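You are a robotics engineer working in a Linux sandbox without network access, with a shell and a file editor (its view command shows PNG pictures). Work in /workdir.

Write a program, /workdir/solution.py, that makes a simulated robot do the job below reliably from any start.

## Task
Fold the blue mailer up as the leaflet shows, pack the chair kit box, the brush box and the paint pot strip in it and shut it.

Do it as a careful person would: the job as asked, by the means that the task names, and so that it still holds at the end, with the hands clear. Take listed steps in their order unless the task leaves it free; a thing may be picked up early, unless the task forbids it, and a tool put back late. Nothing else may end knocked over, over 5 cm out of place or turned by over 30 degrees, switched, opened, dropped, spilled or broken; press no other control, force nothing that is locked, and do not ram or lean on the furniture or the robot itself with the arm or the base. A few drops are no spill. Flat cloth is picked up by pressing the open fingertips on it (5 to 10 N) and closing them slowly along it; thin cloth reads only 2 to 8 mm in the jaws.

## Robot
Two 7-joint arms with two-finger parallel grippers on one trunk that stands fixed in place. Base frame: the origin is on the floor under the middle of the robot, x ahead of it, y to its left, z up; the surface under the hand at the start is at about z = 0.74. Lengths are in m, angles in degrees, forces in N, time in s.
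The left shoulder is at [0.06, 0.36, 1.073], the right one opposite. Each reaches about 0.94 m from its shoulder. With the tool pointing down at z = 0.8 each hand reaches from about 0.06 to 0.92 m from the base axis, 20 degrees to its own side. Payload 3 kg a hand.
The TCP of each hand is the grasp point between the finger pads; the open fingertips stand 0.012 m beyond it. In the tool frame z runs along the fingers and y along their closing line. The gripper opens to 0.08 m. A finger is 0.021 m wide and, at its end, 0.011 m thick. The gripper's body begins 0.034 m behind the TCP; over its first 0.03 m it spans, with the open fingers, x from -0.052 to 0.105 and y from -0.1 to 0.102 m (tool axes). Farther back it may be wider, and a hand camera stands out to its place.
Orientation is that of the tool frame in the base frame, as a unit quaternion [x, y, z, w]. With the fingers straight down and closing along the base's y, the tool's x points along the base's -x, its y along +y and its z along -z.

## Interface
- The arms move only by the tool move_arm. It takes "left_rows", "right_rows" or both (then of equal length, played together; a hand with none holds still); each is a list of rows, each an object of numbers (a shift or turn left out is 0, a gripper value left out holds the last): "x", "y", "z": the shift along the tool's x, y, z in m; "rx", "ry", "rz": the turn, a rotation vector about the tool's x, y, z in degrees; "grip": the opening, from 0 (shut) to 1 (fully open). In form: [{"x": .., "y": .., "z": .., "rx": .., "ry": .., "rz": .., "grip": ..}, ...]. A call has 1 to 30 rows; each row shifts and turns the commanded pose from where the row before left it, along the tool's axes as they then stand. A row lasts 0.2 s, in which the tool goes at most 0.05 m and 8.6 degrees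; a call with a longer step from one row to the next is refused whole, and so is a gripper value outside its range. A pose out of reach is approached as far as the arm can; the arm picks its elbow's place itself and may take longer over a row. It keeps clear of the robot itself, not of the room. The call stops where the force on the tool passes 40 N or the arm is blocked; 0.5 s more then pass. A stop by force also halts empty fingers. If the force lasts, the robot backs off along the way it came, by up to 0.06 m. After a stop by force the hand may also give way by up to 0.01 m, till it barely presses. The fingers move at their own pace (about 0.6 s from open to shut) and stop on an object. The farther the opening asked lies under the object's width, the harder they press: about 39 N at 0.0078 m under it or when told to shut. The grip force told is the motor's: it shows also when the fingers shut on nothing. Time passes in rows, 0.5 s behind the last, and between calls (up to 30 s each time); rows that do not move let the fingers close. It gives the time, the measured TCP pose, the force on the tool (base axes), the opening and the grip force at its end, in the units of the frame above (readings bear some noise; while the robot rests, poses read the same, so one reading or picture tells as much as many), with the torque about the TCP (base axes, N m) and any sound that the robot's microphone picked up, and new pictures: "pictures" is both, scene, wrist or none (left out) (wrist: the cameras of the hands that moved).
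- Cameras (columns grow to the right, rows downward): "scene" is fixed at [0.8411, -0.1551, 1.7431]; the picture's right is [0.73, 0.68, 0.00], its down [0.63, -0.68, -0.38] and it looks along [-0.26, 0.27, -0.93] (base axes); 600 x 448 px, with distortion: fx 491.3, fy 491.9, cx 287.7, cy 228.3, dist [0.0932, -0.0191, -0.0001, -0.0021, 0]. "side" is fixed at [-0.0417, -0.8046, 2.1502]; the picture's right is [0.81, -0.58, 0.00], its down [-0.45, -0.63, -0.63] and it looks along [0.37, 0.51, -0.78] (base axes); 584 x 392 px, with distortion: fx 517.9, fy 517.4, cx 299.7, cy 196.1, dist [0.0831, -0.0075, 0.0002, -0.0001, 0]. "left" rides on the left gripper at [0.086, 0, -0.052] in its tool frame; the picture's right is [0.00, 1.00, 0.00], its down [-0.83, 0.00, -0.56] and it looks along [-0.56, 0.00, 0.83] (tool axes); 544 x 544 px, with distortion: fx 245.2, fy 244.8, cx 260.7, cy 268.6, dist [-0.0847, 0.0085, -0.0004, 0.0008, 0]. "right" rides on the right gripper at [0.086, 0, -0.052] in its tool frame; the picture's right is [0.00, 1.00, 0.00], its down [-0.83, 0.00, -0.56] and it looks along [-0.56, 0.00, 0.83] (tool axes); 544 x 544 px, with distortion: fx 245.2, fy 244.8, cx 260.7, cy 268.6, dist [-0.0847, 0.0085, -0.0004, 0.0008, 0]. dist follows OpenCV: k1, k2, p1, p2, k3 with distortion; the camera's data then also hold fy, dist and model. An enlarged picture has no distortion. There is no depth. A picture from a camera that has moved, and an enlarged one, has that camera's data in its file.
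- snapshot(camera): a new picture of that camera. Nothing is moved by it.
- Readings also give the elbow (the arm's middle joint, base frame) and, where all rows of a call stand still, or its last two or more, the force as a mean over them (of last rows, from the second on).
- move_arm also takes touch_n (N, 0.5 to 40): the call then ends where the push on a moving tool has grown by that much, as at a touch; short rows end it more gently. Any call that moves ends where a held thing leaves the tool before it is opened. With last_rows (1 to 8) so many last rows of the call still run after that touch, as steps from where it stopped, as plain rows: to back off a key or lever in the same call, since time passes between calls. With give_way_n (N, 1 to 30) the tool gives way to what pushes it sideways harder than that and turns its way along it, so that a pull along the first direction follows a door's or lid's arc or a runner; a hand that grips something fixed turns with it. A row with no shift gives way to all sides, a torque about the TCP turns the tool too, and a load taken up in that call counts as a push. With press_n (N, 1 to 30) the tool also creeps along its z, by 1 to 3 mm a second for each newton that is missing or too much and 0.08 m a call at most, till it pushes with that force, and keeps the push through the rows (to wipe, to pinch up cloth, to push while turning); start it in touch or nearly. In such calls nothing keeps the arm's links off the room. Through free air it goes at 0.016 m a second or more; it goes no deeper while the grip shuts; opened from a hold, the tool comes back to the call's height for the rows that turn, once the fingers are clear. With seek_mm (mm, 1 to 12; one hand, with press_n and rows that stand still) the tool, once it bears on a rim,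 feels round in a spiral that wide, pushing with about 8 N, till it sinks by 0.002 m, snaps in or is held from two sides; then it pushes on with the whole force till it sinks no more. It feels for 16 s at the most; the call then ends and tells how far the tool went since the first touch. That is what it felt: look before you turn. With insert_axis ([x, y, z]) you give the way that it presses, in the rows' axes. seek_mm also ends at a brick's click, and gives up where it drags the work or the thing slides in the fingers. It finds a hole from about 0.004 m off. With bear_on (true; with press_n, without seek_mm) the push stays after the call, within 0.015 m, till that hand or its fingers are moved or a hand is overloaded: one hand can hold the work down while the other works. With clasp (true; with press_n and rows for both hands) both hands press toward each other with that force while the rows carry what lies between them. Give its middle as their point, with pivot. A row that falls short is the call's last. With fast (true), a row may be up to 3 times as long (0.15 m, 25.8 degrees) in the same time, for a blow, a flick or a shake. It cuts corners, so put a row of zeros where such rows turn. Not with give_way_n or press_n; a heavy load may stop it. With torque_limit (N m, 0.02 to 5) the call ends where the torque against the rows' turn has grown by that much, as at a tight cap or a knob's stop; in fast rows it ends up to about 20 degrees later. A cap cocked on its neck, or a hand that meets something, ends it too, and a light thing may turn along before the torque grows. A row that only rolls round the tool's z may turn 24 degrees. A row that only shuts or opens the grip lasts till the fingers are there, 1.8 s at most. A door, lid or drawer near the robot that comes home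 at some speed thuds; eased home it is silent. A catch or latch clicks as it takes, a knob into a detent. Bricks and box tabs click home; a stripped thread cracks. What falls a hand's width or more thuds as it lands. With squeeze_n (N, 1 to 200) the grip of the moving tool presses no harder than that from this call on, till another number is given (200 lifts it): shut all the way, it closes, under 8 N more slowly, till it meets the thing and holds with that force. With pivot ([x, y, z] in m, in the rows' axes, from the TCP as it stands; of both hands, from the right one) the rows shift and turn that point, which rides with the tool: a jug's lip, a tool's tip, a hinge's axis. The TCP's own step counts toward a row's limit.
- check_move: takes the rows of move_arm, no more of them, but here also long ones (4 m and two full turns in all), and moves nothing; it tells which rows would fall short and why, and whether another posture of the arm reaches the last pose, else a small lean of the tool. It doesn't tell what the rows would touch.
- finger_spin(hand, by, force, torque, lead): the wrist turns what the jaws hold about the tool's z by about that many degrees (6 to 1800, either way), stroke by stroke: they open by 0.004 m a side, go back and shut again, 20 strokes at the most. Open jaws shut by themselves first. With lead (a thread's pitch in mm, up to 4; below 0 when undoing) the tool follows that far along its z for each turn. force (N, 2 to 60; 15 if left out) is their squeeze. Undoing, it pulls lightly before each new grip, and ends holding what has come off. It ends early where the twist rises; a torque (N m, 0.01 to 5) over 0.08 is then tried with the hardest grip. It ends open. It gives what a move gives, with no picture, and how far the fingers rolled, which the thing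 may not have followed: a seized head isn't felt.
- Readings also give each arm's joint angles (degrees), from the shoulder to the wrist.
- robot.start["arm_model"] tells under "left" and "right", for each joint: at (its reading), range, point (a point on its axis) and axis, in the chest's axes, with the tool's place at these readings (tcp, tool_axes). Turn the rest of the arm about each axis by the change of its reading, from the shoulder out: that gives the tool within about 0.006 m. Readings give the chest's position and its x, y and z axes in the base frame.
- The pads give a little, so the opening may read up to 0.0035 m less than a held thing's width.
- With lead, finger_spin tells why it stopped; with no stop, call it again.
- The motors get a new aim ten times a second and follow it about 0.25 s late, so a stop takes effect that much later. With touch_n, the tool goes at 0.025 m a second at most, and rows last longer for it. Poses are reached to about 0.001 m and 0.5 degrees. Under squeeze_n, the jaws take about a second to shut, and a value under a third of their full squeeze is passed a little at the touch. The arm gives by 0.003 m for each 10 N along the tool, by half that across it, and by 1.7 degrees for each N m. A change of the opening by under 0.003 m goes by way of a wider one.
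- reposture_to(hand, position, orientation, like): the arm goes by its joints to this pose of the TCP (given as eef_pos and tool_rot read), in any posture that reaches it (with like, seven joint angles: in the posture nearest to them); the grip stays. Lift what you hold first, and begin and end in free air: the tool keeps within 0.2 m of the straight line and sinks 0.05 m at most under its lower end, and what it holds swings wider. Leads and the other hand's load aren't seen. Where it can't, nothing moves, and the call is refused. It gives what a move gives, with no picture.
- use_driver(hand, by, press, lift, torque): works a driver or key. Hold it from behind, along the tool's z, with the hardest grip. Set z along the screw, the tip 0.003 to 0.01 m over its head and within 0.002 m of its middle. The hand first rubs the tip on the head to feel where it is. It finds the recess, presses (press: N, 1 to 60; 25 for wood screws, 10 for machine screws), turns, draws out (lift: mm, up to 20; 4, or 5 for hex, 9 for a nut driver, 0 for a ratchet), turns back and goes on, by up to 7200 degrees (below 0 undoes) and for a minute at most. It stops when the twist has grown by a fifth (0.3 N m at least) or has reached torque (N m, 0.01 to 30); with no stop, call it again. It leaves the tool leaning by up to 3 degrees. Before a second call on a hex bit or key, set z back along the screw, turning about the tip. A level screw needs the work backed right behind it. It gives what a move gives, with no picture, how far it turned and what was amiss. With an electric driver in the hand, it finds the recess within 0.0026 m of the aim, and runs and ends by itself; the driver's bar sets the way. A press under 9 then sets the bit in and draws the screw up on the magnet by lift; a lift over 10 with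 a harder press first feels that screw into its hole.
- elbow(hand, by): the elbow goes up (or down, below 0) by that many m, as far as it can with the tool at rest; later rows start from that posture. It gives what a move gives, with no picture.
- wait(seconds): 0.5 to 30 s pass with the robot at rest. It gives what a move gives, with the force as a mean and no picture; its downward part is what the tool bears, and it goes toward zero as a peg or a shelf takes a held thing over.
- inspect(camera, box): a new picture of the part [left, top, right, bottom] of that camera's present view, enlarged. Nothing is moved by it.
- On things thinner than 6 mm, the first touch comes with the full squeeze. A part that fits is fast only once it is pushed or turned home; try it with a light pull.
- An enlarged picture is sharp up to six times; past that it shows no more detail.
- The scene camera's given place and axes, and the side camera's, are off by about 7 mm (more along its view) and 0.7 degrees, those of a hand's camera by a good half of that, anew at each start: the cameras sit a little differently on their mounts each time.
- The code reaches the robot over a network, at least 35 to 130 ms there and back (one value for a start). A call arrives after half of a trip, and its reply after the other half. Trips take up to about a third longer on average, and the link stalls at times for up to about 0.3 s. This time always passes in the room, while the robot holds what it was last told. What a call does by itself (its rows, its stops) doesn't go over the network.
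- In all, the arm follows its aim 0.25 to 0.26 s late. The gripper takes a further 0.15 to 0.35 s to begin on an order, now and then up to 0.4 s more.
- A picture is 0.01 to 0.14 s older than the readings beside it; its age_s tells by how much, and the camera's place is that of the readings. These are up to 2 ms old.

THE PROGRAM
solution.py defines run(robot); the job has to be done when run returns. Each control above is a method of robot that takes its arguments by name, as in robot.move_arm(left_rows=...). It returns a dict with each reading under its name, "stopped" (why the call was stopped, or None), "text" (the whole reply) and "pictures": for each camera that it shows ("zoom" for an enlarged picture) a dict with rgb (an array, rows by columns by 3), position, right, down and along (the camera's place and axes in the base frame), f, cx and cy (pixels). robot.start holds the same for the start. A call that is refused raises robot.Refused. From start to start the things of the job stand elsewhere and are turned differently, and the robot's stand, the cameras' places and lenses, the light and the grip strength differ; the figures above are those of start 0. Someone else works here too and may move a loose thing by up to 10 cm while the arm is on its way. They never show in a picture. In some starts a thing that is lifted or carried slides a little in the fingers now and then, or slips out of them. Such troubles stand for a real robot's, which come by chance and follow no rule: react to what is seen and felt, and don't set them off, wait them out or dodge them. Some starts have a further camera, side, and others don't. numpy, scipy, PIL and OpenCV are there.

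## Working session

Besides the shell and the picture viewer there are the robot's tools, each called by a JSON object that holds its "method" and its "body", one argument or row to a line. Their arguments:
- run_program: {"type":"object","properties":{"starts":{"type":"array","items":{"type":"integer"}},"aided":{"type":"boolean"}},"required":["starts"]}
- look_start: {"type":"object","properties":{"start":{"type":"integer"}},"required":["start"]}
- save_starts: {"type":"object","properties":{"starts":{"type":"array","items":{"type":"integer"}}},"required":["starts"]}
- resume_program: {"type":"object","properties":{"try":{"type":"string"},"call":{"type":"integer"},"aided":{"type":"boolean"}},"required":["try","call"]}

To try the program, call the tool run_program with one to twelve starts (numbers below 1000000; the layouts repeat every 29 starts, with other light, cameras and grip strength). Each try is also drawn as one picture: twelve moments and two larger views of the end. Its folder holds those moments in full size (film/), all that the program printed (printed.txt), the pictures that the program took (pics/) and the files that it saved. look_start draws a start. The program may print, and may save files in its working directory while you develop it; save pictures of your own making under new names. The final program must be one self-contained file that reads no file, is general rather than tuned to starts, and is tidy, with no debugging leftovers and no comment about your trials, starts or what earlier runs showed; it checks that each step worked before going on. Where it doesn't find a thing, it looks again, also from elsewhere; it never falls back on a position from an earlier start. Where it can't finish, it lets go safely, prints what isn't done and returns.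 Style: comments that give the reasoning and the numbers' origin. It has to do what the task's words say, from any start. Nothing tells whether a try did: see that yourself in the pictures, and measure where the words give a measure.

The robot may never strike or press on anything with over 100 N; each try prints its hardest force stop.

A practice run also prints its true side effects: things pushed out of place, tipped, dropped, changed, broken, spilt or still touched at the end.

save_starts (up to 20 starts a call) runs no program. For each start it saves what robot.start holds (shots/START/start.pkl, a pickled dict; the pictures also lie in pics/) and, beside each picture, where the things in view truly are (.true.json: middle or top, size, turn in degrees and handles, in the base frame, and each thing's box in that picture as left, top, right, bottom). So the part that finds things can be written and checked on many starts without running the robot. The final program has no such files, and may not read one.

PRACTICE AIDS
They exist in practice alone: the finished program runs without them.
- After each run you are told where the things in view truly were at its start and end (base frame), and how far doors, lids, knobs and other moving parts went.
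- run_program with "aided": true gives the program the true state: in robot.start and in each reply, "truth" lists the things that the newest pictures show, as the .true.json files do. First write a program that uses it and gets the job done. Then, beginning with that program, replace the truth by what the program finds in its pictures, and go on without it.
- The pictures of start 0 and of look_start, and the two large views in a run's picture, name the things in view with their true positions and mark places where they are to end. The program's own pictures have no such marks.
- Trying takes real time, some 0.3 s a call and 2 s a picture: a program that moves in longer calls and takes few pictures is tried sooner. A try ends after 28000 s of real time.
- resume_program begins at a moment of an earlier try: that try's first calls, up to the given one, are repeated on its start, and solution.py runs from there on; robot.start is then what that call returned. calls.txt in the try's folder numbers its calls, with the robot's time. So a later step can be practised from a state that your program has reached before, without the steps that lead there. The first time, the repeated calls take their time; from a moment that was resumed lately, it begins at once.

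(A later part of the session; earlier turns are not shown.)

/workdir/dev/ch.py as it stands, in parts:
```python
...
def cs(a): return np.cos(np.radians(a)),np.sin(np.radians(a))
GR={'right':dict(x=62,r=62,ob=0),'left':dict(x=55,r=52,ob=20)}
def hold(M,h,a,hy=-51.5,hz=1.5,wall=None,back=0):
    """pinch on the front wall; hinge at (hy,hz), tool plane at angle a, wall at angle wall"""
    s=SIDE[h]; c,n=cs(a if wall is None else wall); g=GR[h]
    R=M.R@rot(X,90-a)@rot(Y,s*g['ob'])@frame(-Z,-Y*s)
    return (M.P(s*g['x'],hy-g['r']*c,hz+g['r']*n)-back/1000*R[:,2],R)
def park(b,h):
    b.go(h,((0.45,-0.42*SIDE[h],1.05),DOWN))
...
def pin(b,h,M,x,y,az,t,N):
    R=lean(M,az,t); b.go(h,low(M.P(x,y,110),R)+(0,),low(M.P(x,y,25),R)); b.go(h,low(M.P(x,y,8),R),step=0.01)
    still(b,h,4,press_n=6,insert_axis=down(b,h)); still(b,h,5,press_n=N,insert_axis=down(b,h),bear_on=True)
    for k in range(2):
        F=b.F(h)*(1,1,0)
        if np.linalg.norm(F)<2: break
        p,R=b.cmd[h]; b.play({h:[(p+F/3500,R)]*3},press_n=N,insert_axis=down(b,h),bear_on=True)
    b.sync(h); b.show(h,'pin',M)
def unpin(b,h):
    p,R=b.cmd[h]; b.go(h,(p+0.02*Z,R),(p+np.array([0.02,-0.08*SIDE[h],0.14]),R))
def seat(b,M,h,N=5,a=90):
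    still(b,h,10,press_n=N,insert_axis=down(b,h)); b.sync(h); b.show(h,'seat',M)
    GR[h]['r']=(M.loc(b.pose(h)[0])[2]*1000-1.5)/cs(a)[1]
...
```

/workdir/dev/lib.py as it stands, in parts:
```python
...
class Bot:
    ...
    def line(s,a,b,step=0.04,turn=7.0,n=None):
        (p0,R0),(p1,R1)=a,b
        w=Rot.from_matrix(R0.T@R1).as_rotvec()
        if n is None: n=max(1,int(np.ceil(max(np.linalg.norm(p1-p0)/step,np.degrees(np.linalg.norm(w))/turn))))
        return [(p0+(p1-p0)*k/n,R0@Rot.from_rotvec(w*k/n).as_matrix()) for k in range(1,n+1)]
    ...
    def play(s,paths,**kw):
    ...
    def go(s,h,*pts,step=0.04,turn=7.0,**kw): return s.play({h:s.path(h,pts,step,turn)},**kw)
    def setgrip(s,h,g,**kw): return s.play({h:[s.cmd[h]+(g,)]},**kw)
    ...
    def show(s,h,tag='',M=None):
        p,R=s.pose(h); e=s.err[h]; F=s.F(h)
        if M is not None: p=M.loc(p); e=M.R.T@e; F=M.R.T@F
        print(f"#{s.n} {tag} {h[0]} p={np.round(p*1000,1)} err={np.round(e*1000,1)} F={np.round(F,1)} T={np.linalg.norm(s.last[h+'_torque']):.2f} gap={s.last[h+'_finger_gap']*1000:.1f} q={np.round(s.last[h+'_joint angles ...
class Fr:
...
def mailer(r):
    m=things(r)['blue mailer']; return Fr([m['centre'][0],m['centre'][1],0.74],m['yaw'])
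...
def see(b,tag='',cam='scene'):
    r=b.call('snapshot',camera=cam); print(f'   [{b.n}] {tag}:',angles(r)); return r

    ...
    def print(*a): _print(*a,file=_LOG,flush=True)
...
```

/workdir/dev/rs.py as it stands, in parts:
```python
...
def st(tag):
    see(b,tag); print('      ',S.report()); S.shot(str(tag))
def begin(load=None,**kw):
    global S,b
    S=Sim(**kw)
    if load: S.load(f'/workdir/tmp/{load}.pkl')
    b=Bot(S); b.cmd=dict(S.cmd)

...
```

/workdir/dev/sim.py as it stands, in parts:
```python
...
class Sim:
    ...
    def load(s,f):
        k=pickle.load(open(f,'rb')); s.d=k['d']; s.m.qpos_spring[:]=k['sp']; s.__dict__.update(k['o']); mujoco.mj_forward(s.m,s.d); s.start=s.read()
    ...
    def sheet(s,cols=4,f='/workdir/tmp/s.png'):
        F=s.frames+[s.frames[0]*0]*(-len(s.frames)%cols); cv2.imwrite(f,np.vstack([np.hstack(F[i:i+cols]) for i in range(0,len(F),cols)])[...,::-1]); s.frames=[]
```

```bash
cd /workdir; for r in 038 040 041 042 043 045; do echo == $r; sed -E 's/ [A-Z]+=-?[01]( |$)/ /g; s/ [A-Z]+=-?[01]( |$)/ /g' runs/${r}_start25/log.txt | cut -c1-175 | head -42; done 2>/dev/null | head -120
```

```text
== 038
#5 pin l p=[-145.9  -11.2   17.9] err=[-1.7  0.9  6.7] F=[ 0.4 -1.1 24. ] T=0.07 gap=0.1 q=[7, 29, 7, 132, 68, 28, 39]
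   [9] before: BW=60 FW=50 LLW=1 LWT=2 | [0.539, 0.068, 0.742] yaw -90.0 tilt 0
#11 138 r p=[ 45.1 -23.3  52.8] err=[ 0.6 -0.4  2.3] F=[-1.  -2.6  2.6] T=0.06 gap=0.1 q=[36, 33, 4, 121, 21, 20, 20]
   [12] 138: BW=60 FW=135 LOW=-0 LWT=2 RWT=-0 | [0.541, 0.069, 0.741] yaw -90.0 tilt 0
#13 8 r p=[ 45.  -21.2  50.8] err=[0.5 1.7 0.3] F=[-0.1 -1.4  5.8] T=0.06 gap=0.1 q=[36, 33, 4, 120, 21, 20, 20]
   [14] 8: BW=60 FW=138 LFE=-4 LWT=2 RFE=-4 | [0.541, 0.069, 0.741] yaw -90.0 tilt 0
#15 14 r p=[ 45.3 -18.9  47.8] err=[ 0.5  2.1 -1.3] F=[ 0.1 -1.3 11.3] T=0.10 gap=0.1 q=[36, 34, 4, 120, 21, 19, 20]
   [16] 14: BW=60 FW=142 LFE=-10 LWT=2 RFE=-10 | [0.541, 0.069, 0.741] yaw -90.0 tilt 0
#17 20 r p=[ 45.1 -16.5  44.5] err=[0.2 2.2 0. ] F=[ 1.4 -3.1 16.2] T=0.12 gap=0.1 q=[35, 34, 4, 119, 21, 19, 20]
   [18] 20: BW=60 FW=146 LFE=-20 LWT=2 RFE=-20 | [0.541, 0.069, 0.741] yaw -90.0 tilt 0
   [21] over: BW=60 FW=82 LFE=-6 LWT=2 RFE=-6 | [0.541, 0.069, 0.742] yaw -90.0 tilt 0
#23 repinch r p=[ 61.4 -50.   59.2] err=[-0.3 -0.5  0.3] F=[ 0.5 -0.8 -0.1] T=0.03 gap=3.0 q=[-7, 39, 44, 132, 16, 3, -80]
   [25] repinched: BW=60 FW=90 LFE=-6 RFE=-6 | [0.542, 0.069, 0.742] yaw -90.0 tilt 0
#28 ear l p=[-72.9  50.9  43.8] err=[-0.7 -1.4 -1.2] F=[-0.8 -1.3  0.7] T=0.05 gap=0.1 q=[8, 33, 13, 123, 38, 22, -16]
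   [29] ear held: BW=53 FW=90 LBE=149 LFE=-6 LLW=-2 L=-44 RFE=-6 | [0.543, 0.068, 0.741] yaw -90.0 tilt 0
   [32] ear: FW=90 LBE=76 LFE=-6 LLW=-2 RFE=-6 | [0.542, 0.069, 0.741] yaw -90.0 tilt 0
#35 ear l p=[-72.1 -33.9  44.7] err=[ 0.1  0.7 -0.3] F=[-1.   0.8 -1.6] T=0.04 gap=0.1 q=[10, 25, 16, 137, 54, 16, -28]
   [36] ear held: BW=54 FW=90 LBE=76 LFE=172 RBE=-1 RFE=-6 | [0.541, 0.069, 0.742] yaw -89.0 tilt 0
   [39] ear: BW=55 FW=90 LBE=76 LFE=89 RBE=-1 RFE=-6 | [0.542, 0.069, 0.742] yaw -90.0 tilt 0
   [43] under: BW=56 FW=62 LFE=89 RBE=-1 RFE=-6 | [0.55, 0.067, 0.77] yaw -90.0 tilt 28
   [45] ramp: BW=56 FW=66 LBE=76 LFE=89 LIW=15 LOW=9 LWT=31 RFE=-6 | [0.552, 0.062, 0.769] yaw -90.0 tilt 25
   [47] lowered: BW=57 FW=82 LBE=76 LFE=89 LIW=9 LOW=41 LWT=23 RFE=-6 | [0.541, 0.068, 0.742] yaw -90.0 tilt 0
   [50] upright: BW=57 FW=90 LBE=88 LFE=89 LIW=7 LOW=88 LWT=20 RFE=-6 | [0.541, 0.068, 0.741] yaw -90.0 tilt 0
   [52] over: BW=57 FW=90 LBE=82 LFE=89 LIW=54 LOW=78 LWT=61 RFE=-6 | [0.541, 0.067, 0.741] yaw -90.0 tilt 0
   [54] raised: BW=57 FW=90 LFE=89 LIW=25 LOW=46 LWT=29 RFE=-6 | [0.541, 0.068, 0.742] yaw -90.0 tilt 0
== 040
   [3] released: BW=58 FW=82 LFE=89 LIW=30 LOW=46 LWT=25 RFE=-6 | [0.54, 0.068, 0.741] yaw -90.0 tilt 0
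   [6] at tuck: BW=58 LBE=76 LFE=89 LIW=30 LOW=46 LWT=25 L=-40 | [0.54, 0.068, 0.741] yaw -90.0 tilt 0
#7 tuck r p=[ 57.3 215.4 116. ] err=[-1.3 -0.7  0.1] F=[-0.3  0.5  1.6] T=0.19 gap=2.6 q=[0, 69, 24, 68, 80, 68, 93]
   [8] tuck pinched: BW=60 LBE=76 LFE=89 LIW=30 LOW=45 LWT=25 L=-33 TF=22 | [0.537, 0.067, 0.748] yaw -90.0 tilt 8
#9 up r p=[ 58.5  78.  205. ] err=[ 0.5 -1.3 -0.9] F=[-0.2  0.4  5.2] T=0.14 gap=2.6 q=[-10, 40, 32, 110, 92, 65, 30]
   [10] back up: BW=90 LBE=85 LFE=89 LIW=30 LOW=40 LWT=25 L=-21 TF=24 | [0.531, 0.067, 0.742] yaw -90.0 tilt 0
   [14] down 1: BW=91 FW=82 LBE=86 LFE=89 LIW=60 LOW=48 LWT=52 L=-23 TF=25 | [0.53, 0.066, 0.741] yaw -90.0 tilt 0
   [18] down 4: BW=91 FW=82 LBE=89 LFE=89 LIW=38 LOW=87 LWT=33 L=-24 TF=25 | [0.53, 0.066, 0.742] yaw -90.0 tilt 0
   [21] down 6: BW=91 FW=82 LBE=89 LFE=89 LIW=54 LOW=87 LWT=48 L=-24 TF=25 | [0.53, 0.066, 0.741] yaw -90.0 tilt 0
   [23] down 7: BW=91 FW=82 LBE=89 LFE=89 LIW=64 LOW=88 LWT=60 L=-24 TF=25 | [0.53, 0.066, 0.741] yaw -90.0 tilt 0
   [26] down 9: BW=91 FW=82 LBE=89 LFE=89 LIW=91 LOW=88 LWT=63 L=-24 TF=25 | [0.531, 0.066, 0.741] yaw -90.0 tilt 0
#27  l p=[-74.2 -13.3  37.3] err=[ 0.1 -0.1 -3.1] F=[3.4 0.3 4.6] T=0.16 gap=33.9 q=[42, 28, -15, 132, 18, 22, 12]
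   [28] 6: BW=91 FW=82 LBE=89 LFE=89 LIW=88 LOW=88 LWT=67 L=-24 TF=25 | [0.531, 0.066, 0.741] yaw -90.0 tilt 0
#29  l p=[-73.2 -12.4  35.1] err=[ 1.5  0.9 -0.8] F=[ 0.3 -3.2 19.1] T=0.24 gap=33.8 q=[42, 29, -14, 132, 18, 21, 12]
   [30] 15: BW=91 FW=82 LBE=89 LFE=89 LIW=68 LOW=89 LWT=87 L=-24 TF=25 | [0.531, 0.066, 0.741] yaw -90.0 tilt 0
   stopped in row 4 (left hand): the held thing left the tool; the commanded pose is now the measured one
== 041
#1  l p=[-76.2  -2.7  35.3] err=[ 0.5 -0.2  5.3] F=[ 3.5 -1.2 15.9] T=0.21 gap=29.1 q=[42, 29, -15, 132, 18, 21, 12]
   [2] 28: BW=90 FW=82 LBE=89 LFE=89 LIW=71 LOW=89 LWT=87 L=-23 TF=25 | [0.529, 0.066, 0.741] yaw -90.0 tilt 0
   stopped in row 4 (left hand): the held thing left the tool; the commanded pose is now the measured one
#3  l p=[-80.7  -2.   36.8] err=[-1.   0.5  6.3] F=[-1.2 -2.3  4.1] T=0.14 gap=22.2 q=[40, 28, -13, 132, 19, 21, 10]
   [4] 22: BW=90 FW=82 LBE=89 LFE=90 LIW=94 LOW=90 LWT=76 L=-23 TF=25 | [0.529, 0.065, 0.741] yaw -90.0 tilt 0
#5  l p=[-81.   -1.4  35.2] err=[ 1.2  0.3 -0.4] F=[-1.8 -1.6 13.4] T=0.34 gap=17.6 q=[40, 29, -13, 132, 19, 21, 10]
   [6] 17: BW=90 FW=82 LBE=89 LFE=89 LIW=94 LOW=89 LWT=77 L=-22 TF=24 | [0.53, 0.065, 0.741] yaw -90.0 tilt 0
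#7  l p=[-81.5  -0.9  35.1] err=[2.7 0.3 3.9] F=[ 6.1 -1.5 11.6] T=0.34 gap=16.7 q=[40, 28, -13, 132, 19, 21, 10]
   [8] 13: BW=90 FW=82 LBE=89 LFE=89 LIW=94 LOW=89 LWT=76 L=-22 TF=24 | [0.53, 0.066, 0.741] yaw -90.0 tilt 0
#9  l p=[-85.8  -0.1  35.8] err=[0.4 0.6 4.2] F=[ 5.4  0.2 15.7] T=0.40 gap=11.4 q=[39, 28, -13, 132, 19, 21, 9]
   [10] 9: BW=90 FW=82 LBE=90 LFE=89 LIW=106 LOW=90 LWT=70 L=-22 TF=24 | [0.53, 0.068, 0.741] yaw -90.0 tilt 0
#11  l p=[-85.9   0.   35.8] err=[0.7 0.1 4.7] F=[ 3.3 -1.9 25.7] T=0.43 gap=11.3 q=[39, 28, -13, 132, 19, 21, 10]
   [12] 25N: BW=90 FW=82 LBE=90 LFE=89 LIW=107 LOW=90 LWT=70 L=-22 TF=24 | [0.53, 0.068, 0.741] yaw -90.0 tilt 0
#14  l p=[-86.7  -0.1  35.3] err=[-0.4 -0.4  7.2] F=[ 3.2 -2.1 26.9] T=0.82 gap=9.6 q=[40, 28, -14, 132, 19, 21, 10]
   [15] squeezed: BW=90 FW=82 LBE=90 LFE=90 LIW=109 LOW=90 LWT=70 L=-22 TF=24 | [0.53, 0.068, 0.741] yaw -90.0 tilt 0
   [18] rolled: BW=90 FW=82 LBE=90 LFE=89 LIW=102 LOW=90 LWT=77 L=-23 TF=25 | [0.53, 0.067, 0.742] yaw -90.0 tilt 0
   [21] back: BW=82 FW=82 LBE=89 LFE=89 LIW=102 LOW=90 LWT=77 L=-36 TF=21 | [0.535, 0.064, 0.748] yaw -90.0 tilt 7
   [23] let go: BW=82 FW=82 LBE=89 LFE=89 LIW=102 LOW=90 LWT=77 L=-37 TF=11 | [0.534, 0.064, 0.741] yaw -90.0 tilt 0
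   [24] scene: BW=82 FW=82 LBE=89 LFE=89 LIW=102 LOW=90 LWT=77 L=-37 TF=11 | [0.534, 0.064, 0.741] yaw -90.0 tilt 0
== 042
   stopped in row 16 (right hand): the force on the tool passed its limit at 44 N (the readings are from after the stop); the commanded pose is now the m
== 043
[-0.0522 -0.0064  0.1153] [[ 0.9991 -0.0355 -0.0243]
 [-0.0342 -0.9982  0.0502]
 [-0.026  -0.0494 -0.9984]]
   [5] look: BW=90 FW=82 LFE=89 LIW=99 LOW=90 LWT=81 L=-38 RFE=-6 TF=11 | [0.535, 0.065, 0.741] yaw -91.0 tilt 0
#8  l p=[-85.1  -1.1  83.1] err=[ 0.4  0.1 -5.4] F=[ 0.3 -1.   3.1] T=0.04 gap=0.0 q=[44, 22, -18, 133, 15, 27, 14]
   [9] 4: BW=90 FW=82 LFE=90 LIW=99 LOW=90 LWT=81 L=-38 TF=11 | [0.535, 0.065, 0.741] yaw -91.0 tilt 0
#10  l p=[-84.8  -1.   82.9] err=[ 0.3 -0.1  0.7] F=[ 0.5 -2.6  8.1] T=0.09 gap=0.0 q=[44, 22, -18, 133, 15, 27, 14]
   [11] 8: BW=90 FW=82 LFE=90 LIW=98 LOW=90 LWT=81 L=-38 TF=11 | [0.536, 0.065, 0.741] yaw -91.0 tilt 0
#12  l p=[-84.1  -0.6  82.2] err=[0.8 0.  1.7] F=[-0.7 -5.4 13.9] T=0.07 gap=0.0 q=[44, 22, -18, 133, 15, 27, 13]
   [13] 15: BW=90 FW=82 LFE=91 LIW=95 LOW=90 LWT=84 L=-38 RFE=-6 TF=11 | [0.536, 0.065, 0.741] yaw -91.0 tilt 0
#14  l p=[-83.7  -0.5  81.8] err=[ 0.3 -0.7  3.8] F=[-1.7 -7.1 26.8] T=0.14 gap=0.0 q=[44, 22, -18, 133, 15, 26, 13]
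   [15] 25: BW=90 FW=83 LFE=91 LIW=92 LOW=90 LWT=88 L=-38 RFE=-6 TF=11 | [0.536, 0.065, 0.741] yaw -91.0 tilt 0
#16  l p=[-83.6  -0.3  81.7] err=[-0.2 -0.9  7.9] F=[-2.7 -8.4 30.4] T=0.21 gap=0.0 q=[44, 22, -18, 133, 15, 26, 13]
   [17] 30: BW=90 FW=83 LFE=91 LIW=90 LOW=90 LWT=89 L=-38 RFE=-6 TF=11 | [0.536, 0.065, 0.741] yaw -91.0 tilt 0
   [19] off: LFE=89 LWT=89 L=-38 RFE=-6 RWT=-0 | [0.536, 0.065, 0.741] yaw -91.0 tilt 0
[-0.0522 -0.0064  0.1153] [[ 0.9991 -0.0355 -0.0243]
 [-0.0342 -0.9982  0.0502]
 [-0.026  -0.0494 -0.9984]]
   [22] look: BW=90 FW=83 LFE=89 LIW=90 LOW=90 LWT=89 L=-38 RFE=-6 TF=11 | [0.536, 0.065, 0.741] yaw -91.0 tilt 0
== 045
#5 grab r p=[ 55.  -51.8  58.4] err=[-0.4  0.2 -1.2] F=[-0.3 -1.7 10.5] T=0.12 gap=2.7 q=[8, 34, 34, 129, 56, 7, -109]
   [6] grab: BW=89 FW=90 LFE=90 LIW=91 LWT=89 L=-38 RFE=-6 | [0.536, 0.064, 0.741] yaw -91.0 tilt 0
   [8] round wing: BW=89 FW=90 LBE=89 LOW=90 LWT=89 L=-38 RFE=-6 | [0.536, 0.064, 0.742] yaw -91.0 tilt 0
   [10] 66: BW=89 FW=90 LBE=89 LIW=91 LLW=61 LOW=90 LWT=88 L=-36 RFE=-6 | [0.537, 0.065, 0.742] yaw -91.0 tilt 0
   [12] 100: BW=88 FW=90 LBE=89 LLW=109 LWT=88 L=-37 RFE=-6 TF=11 | [0.538, 0.064, 0.742] yaw -92.0 tilt 0
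   [14] 150: BW=83 FW=90 LBE=89 LLW=160 LWT=88 L=-65 RFE=-6 TF=11 | [0.538, 0.064, 0.741] yaw -92.0 tilt 0
#15  l p=[-15.6 113.9  71.2] err=[-1.8  0.8  2.9] F=[-4.3 -1.2  6.9] T=0.26 gap=24.8 q=[44, 41, -24, 104, 58, 42, -11]
   [16] flat: BW=83 FW=90 LBE=89 LLW=172 L=-114 RFE=-6 TF=16 | [0.537, 0.064, 0.741] yaw -92.0 tilt 0
   [18] back: BW=83 FW=90 LBE=89 LIW=91 LLW=96 LWT=88 L=-60 RFE=-6 | [0.537, 0.064, 0.742] yaw -91.0 tilt 0
   [20] wing: BW=83 FW=90 LFE=89 LIW=91 LLW=96 LOW=90 LWT=88 RFE=-6 | [0.537, 0.064, 0.741] yaw -91.0 tilt 0
   [22] end: BW=83 FW=90 LFE=89 LIW=91 LOW=90 LWT=88 RFE=-6 | [0.537, 0.064, 0.741] yaw -91.0 tilt 0
   [23] scene: BW=83 FW=90 LFE=89 LIW=91 LOW=90 LWT=88 RFE=-6 | [0.537, 0.064, 0.742] yaw -91.0 tilt 0
```

```bash
cd /workdir; cat >> dev/ch.py <<'E'
def page(b,M,st,top=120,A1=70,r=62):
    h='right'; GR[h].update(r=r,ob=0,x=62); pin(b,'left',M,-30,195,135,20,25)
    p,R=hold(M,h,35,wall=-8)
    b.go(h,(p+np.array([-0.04,0,0.1]),R,0.9),(p+np.array([-0.04,0,0.0]),R),step=0.03); b.go(h,(p,R),hold(M,h,35,wall=20),step=0.01)
    b.play({h:[(q[0],q[1],0.9-0.81*k/11) for k,q in enumerate(b.line(b.cmd[h],hold(M,h,40),n=12))]}); b.setgrip(h,0); b.show(h,'pinch',M); st('pinch')
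    at=lambda f,R=103: hold(M,h,np.interp(f,(0,top),(40,A1)),51.5-R*cs(f)[0],1.5+R*cs(f)[1])
    for f0,f1 in((0,30),(30,60),(60,90),(90,top)):
        b.play({h:[at(f) for f in np.linspace(f0,f1,7)[1:]]}); b.show(h,'page',M); st(f1)
    b.play({h:[at(f) for f in np.linspace(top-5,0.6*top-10,10)]}); st('back')
    unpin(b,'left'); park(b,'left'); st('unpinned')
    B=Fr([0.54,M.c[1],0.74],-90); f=0.6*top-10
    b.go(h,hold(B,h,90,hz=4),step=0.008,turn=3); seat(b,B,h); st('down')
    return B
E
python3 dev/rs.py <<'E' | dev/f
for top,A1 in((120,70),(125,55)):
    begin(c=(0.458,0.1)); S.views=((-90,8),)
    M=mailer(see(b)); page(b,M,st,top,A1)
    if A1==70: F=S.frames
S.frames=F; S.sheet(4)
E
```

```text
   [1] : | [0.458, 0.1, 0.7415] yaw -90.0 tilt 0
#7 pin l p=[-33.  198.   17.7] err=[-0.6  0.6  7.2] F=[ 1.4 -1.4 25. ].12 gap=-0.0 q=[10, 48, 9, 96, 15, 47, 50]
#11 pinch r p=[ 61.5 -96.3  40.5] err=[-0.4  2.5 -0.8] F=[-3.2 11.5  0.3].52 gap=4.4 q=[-49, -63, 116, 142, -38, -5, 36]
   [12] pinch: BW=4 FW=29 | [0.4579, 0.1004, 0.7462] yaw -90.1 tilt 5 Lt/lid:17 Rs/FW:1 Rt/FW:29 peak 26 {'low left': 33, 'low right': -69}
#13 page r p=[ 61.8 -78.8  98.1] err=[-0.2  0.8 -0.6] F=[-2.   3.  -1.2].19 gap=2.8 q=[-55, -44, 112, 144, -40, -1, 21]
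   [14] 30: BW=10 FW=24 L=13 | [0.4633, 0.1003, 0.7777] yaw -90.1 tilt 24 Lt/lid:15 Rt/FW:29 peak 14 {'low left': 33}
#15 page r p=[ 62.3 -36.2 142. ] err=[ 0.3 -0.7  0.5] F=[ 1.3 -4.2  1.8].21 gap=2.8 q=[-66, -29, 116, 141, -31, 6, -1]
   [16] 60: BW=47 L=9 | [0.4809, 0.0999, 0.7945] yaw -90.0 tilt 56 Lt/lid:13 Rt/FW:28 peak 6 {'low left': 33}
#17 page r p=[ 62.2  22.6 159.6] err=[ 0.2 -0.3  0.1] F=[ 1.2 -3.1  1.7].26 gap=2.8 q=[-81, -26, 128, 134, -5, 12, -33]
   [18] 90: BW=82 FW=-24 L=6 | [0.507, 0.0999, 0.7998] yaw -90.0 tilt 87 Lt/lid:13 Rt/FW:27 peak 5 {'low left': 33, 'armgap': 43}
#19 page r p=[ 62.2  81.6 148.7] err=[ 0.2 -0.2 -0.2] F=[ 1.1 -2.3  1.6].24 gap=2.8 q=[-87, -36, 129, 121, 30, 24, -66]
   [20] 120: BW=114 FW=-47 L=4 | [0.5333, 0.0999, 0.7921] yaw -90.0 tilt 118 Lt/lid:13 Rt/FW:27 peak 4 {'armgap': 4, 'low left': 33}
   [22] back: BW=52 FW=-4 L=7 | [0.4834, 0.1, 0.794] yaw -90.0 tilt 59 Lt/lid:17 Rt/FW:27 peak 3 {'armgap': 8, 'low left': 33}
   [25] unpinned: BW=58 FW=-6 L=4 | [0.4809, 0.1001, 0.7929] yaw -90.1 tilt 62 Lt/lid:2 Rt/FW:26 peak 24 
#27 seat r p=[ 62.  -52.1  55.5] err=[ -0.    0.  -11.2] F=[-0.1 -0.6  3. ].13 gap=2.8 q=[-74, -68, 111, 113, 77, 63, -90]
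   [28] down: BW=41 FW=90 | [0.5396, 0.1004, 0.7415] yaw -89.9 tilt 0 Rt/FW:27 peak 9 
   [1] : | [0.458, 0.1, 0.7415] yaw -90.0 tilt 0
#7 pin l p=[-33.  198.   17.7] err=[-0.6  0.6  7.2] F=[ 1.4 -1.4 25. ].12 gap=-0.0 q=[10, 48, 9, 96, 15, 47, 50]
#11 pinch r p=[ 61.5 -96.3  40.5] err=[-0.4  2.5 -0.8] F=[-3.2 11.5  0.3].52 gap=4.4 q=[-49, -63, 116, 142, -38, -5, 36]
   [12] pinch: BW=4 FW=29 | [0.4579, 0.1004, 0.7462] yaw -90.1 tilt 5 Lt/lid:17 Rs/FW:1 Rt/FW:29 peak 26 {'low left': 33, 'low right': -69}
#13 page r p=[ 61.8 -81.7  95.2] err=[-0.2  0.9 -0.6] F=[-1.9  3.  -1.4].16 gap=2.8 q=[-51, -50, 111, 144, -39, -2, 25]
   [14] 30: BW=9 FW=20 L=14 | [0.4632, 0.1003, 0.7777] yaw -90.1 tilt 23 Lt/lid:13 Rt/FW:29 peak 15 {'low left': 33}
#15 page r p=[ 62.3 -43.1 136.8] err=[ 0.3 -1.   0.6] F=[ 1.7 -4.9  1.9].26 gap=2.8 q=[-57, -40, 109, 142, -37, 1, 11]
   [16] 60: BW=47 FW=-7 L=9 | [0.4804, 0.0999, 0.7941] yaw -90.0 tilt 55 Lt/lid:13 Rt/FW:28 peak 7 {'low left': 33}
#17 page r p=[ 62.3  11.9 152.7] err=[ 0.3 -0.4  0.1] F=[ 1.4 -3.1  1.7].23 gap=2.8 q=[-70, -34, 116, 137, -29, 3, -5]
   [18] 90: BW=82 FW=-35 L=5 | [0.5064, 0.0999, 0.7988] yaw -90.0 tilt 87 Lt/lid:13 Rt/FW:27 peak 6 {'low left': 33, 'armgap': 66}
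#19 page r p=[ 62.2  74.7 136.5] err=[ 0.2 -0.3 -0.2] F=[ 1.2 -2.2  1.7].20 gap=2.8 q=[-89, -35, 131, 128, -13, 4, -24]
   [20] 125: BW=120 FW=-66 | [0.5362, 0.0999, 0.7878] yaw -90.0 tilt 122 Lt/lid:13 Rt/FW:27 peak 4 {'armgap': 17, 'low left': 33}
   [22] back: BW=55 FW=-14 L=7 | [0.4853, 0.1, 0.7946] yaw -90.0 tilt 62 Lt/lid:13 Rt/FW:27 peak 3 {'armgap': 22, 'low left': 33}
   [25] unpinned: BW=58 FW=-15 L=4 | [0.4844, 0.0999, 0.7942] yaw -90.1 tilt 63 Lt/lid:2 Rt/FW:26 peak 24 
#27 seat r p=[ 61.9 -51.9  55.4] err=[ -0.   -0.  -11.3] F=[-0.1 -0.7  2.8].12 gap=2.8 q=[-75, -67, 112, 113, 75, 62, -89]
   [28] down: BW=44 FW=90 | [0.5397, 0.1003, 0.7415] yaw -89.9 tilt 0 Rt/FW:28 peak 10 
```

View /workdir/tmp/s.png

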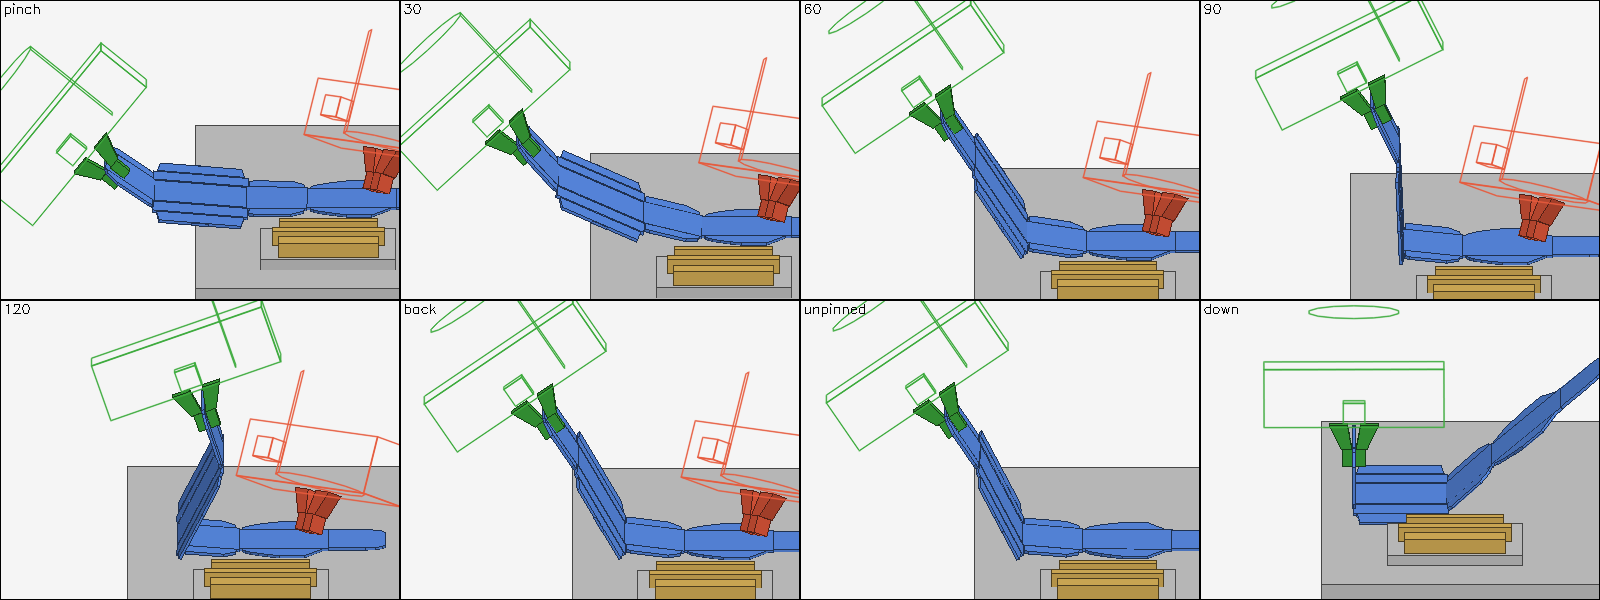

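```bash
cd /workdir; cat dev/layouts.py; cat dev/ortho.py; ls tmp | head -60; ls shots/0 shots/0/pics; python3 - <<'E'
import json,glob
j=json.load(open(glob.glob('/workdir/shots/0/pics/*scene*.true.json')[0]))
print(type(j), j.keys() if isinstance(j,dict) else '')
for t in (j['things'] if isinstance(j,dict) else j): 
    if 'mailer ' not in t['name']: print(t)
E
```

```text
import sys; sys.path.insert(0,'dev')
from lib import *
ims=[]
xs=np.arange(1.15,0.15,-0.004); ys=np.arange(0.7,-0.6,-0.004)
G=np.stack([*np.meshgrid(xs,ys,indexing='ij'),np.full((len(xs),len(ys)),0.74)],-1)
for k in range(29):
    s=pickle.load(open(f'shots/{k}/start.pkl','rb')); o=[]
    for c in ('scene','side'):
        p=s['pictures'][c]; uv=project(p,G).astype(np.float32); o.append(cv2.remap(p['rgb'],uv[...,0],uv[...,1],cv2.INTER_LINEAR))
    im=np.where((o[1].sum(-1)==0)[...,None],o[0],o[1]).copy()
    for x in (0.3,0.4,0.5,0.8): cv2.line(im,(0,int((1.15-x)/0.004)),(12,int((1.15-x)/0.004)),(255,0,0))
    cv2.line(im,(175,240),(175,250),(255,0,0))
    cv2.putText(im,str(k),(3,15),0,0.55,(255,255,0),2); ims.append(im)
ims.append(ims[0]*0)
cv2.imwrite('tmp/a.png',np.vstack([np.hstack(ims[i:i+5]) for i in range(0,30,5)])[...,::-1])
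import sys; sys.path.insert(0,'/workdir/dev')
from lib import *
from PIL import Image
pics=pickle.load(open('runs/004_start25/geo.pkl','rb'))
M=Fr([0.596,0.073,0.74],-99)
S=3.6
xs=np.arange(-245,245,1/S); ys=np.arange(300,-135,-1/S)
xx,yy=np.meshgrid(xs,ys); P=M.c+np.stack([xx,yy,xx*0+3],-1)@M.R.T/1000
out=np.zeros(xx.shape+(3,),np.uint8)
for pic in pics[8:9]+pics[9:]+pics[1:8]:
    uv=project(pic,P).astype(np.float32); h,w=pic['rgb'].shape[:2]
    ok=(uv[...,0]>1)&(uv[...,0]<w-2)&(uv[...,1]>1)&(uv[...,1]<h-2)
    im=cv2.remap(pic['rgb'],uv[...,0],uv[...,1],cv2.INTER_CUBIC); out[ok]=im[ok]
Image.fromarray(out).save('tmp/ortho_raw.png')
for v in range(-240,300,20):
    cv2.line(out,(int((v+245)*S),0),(int((v+245)*S),15),(255,0,0),1); cv2.putText(out,str(v),(int((v+245)*S)-10,28),0,0.4,(255,0,0))
    cv2.line(out,(0,int((300-v)*S)),(15,int((300-v)*S)),(255,0,0),1); cv2.putText(out,str(v),(18,int((300-v)*S)+4),0,0.4,(255,0,0))
Image.fromarray(out).save('tmp/a.png')
hp=pickle.load(open('runs/004_start25/hand.pkl','rb'))
W=Image.new('RGB',(544*3,544*2))
for i,(p,_) in enumerate(hp): W.paste(Image.fromarray(p['rgb']),((i//2)*544,(i%2)*544))
W.save('tmp/b.png')
a.png
b.png
ortho_raw.png
p1.py
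s.png
s1.pkl
s2.pkl
s3.pkl
s4.pkl
s5.pkl
sc0.png
sc1.png
sc2.png
sc3.png
t1.pkl
t2.pkl
t3.pkl
v.png
shots/0:
pics
start.pkl

shots/0/pics:
000_left.json
000_left.png
000_left.true.json
000_right.json
000_right.png
000_right.true.json
000_scene.json
000_scene.png
000_scene.true.json
000_side.json
000_side.png
000_side.true.json
<class 'dict'> dict_keys(['time_s', 'things'])
{'name': 'blue mailer', 'centre': [0.581, 0.227, 0.741], 'size': [0.176, 0.103, 0.003], 'yaw': -117.0, 'tilt': 0, 'foot_top_z': [0.74, 0.743], 'box': [283, 181, 373, 245]}
{'name': 'chair kit box', 'centre': [0.658, -0.268, 0.76], 'size': [0.112, 0.052, 0.016], 'yaw': -43.0, 'tilt': 0, 'foot_top_z': [0.752, 0.768], 'box': [166, 375, 198, 443]}
{'name': 'brush box', 'centre': [0.716, -0.206, 0.76], 'size': [0.125, 0.032, 0.016], 'yaw': -43.0, 'tilt': 0, 'foot_top_z': [0.752, 0.768], 'box': [219, 369, 238, 443]}
{'name': 'paint pot strip', 'centre': [0.767, -0.151, 0.76], 'size': [0.108, 0.022, 0.016], 'yaw': -43.0, 'tilt': 0, 'foot_top_z': [0.752, 0.768], 'box': [261, 372, 275, 434]}
{'name': 'packing board', 'centre': [0.716, -0.206, 0.746], 'size': [0.15, 0.25, 0.012], 'yaw': -43.0, 'tilt': 0, 'foot_top_z': [0.74, 0.752], 'box': [160, 360, 297, 455]}
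```

```bash
cd /workdir; python3 dev/layouts.py
```

```text
(no output)
```

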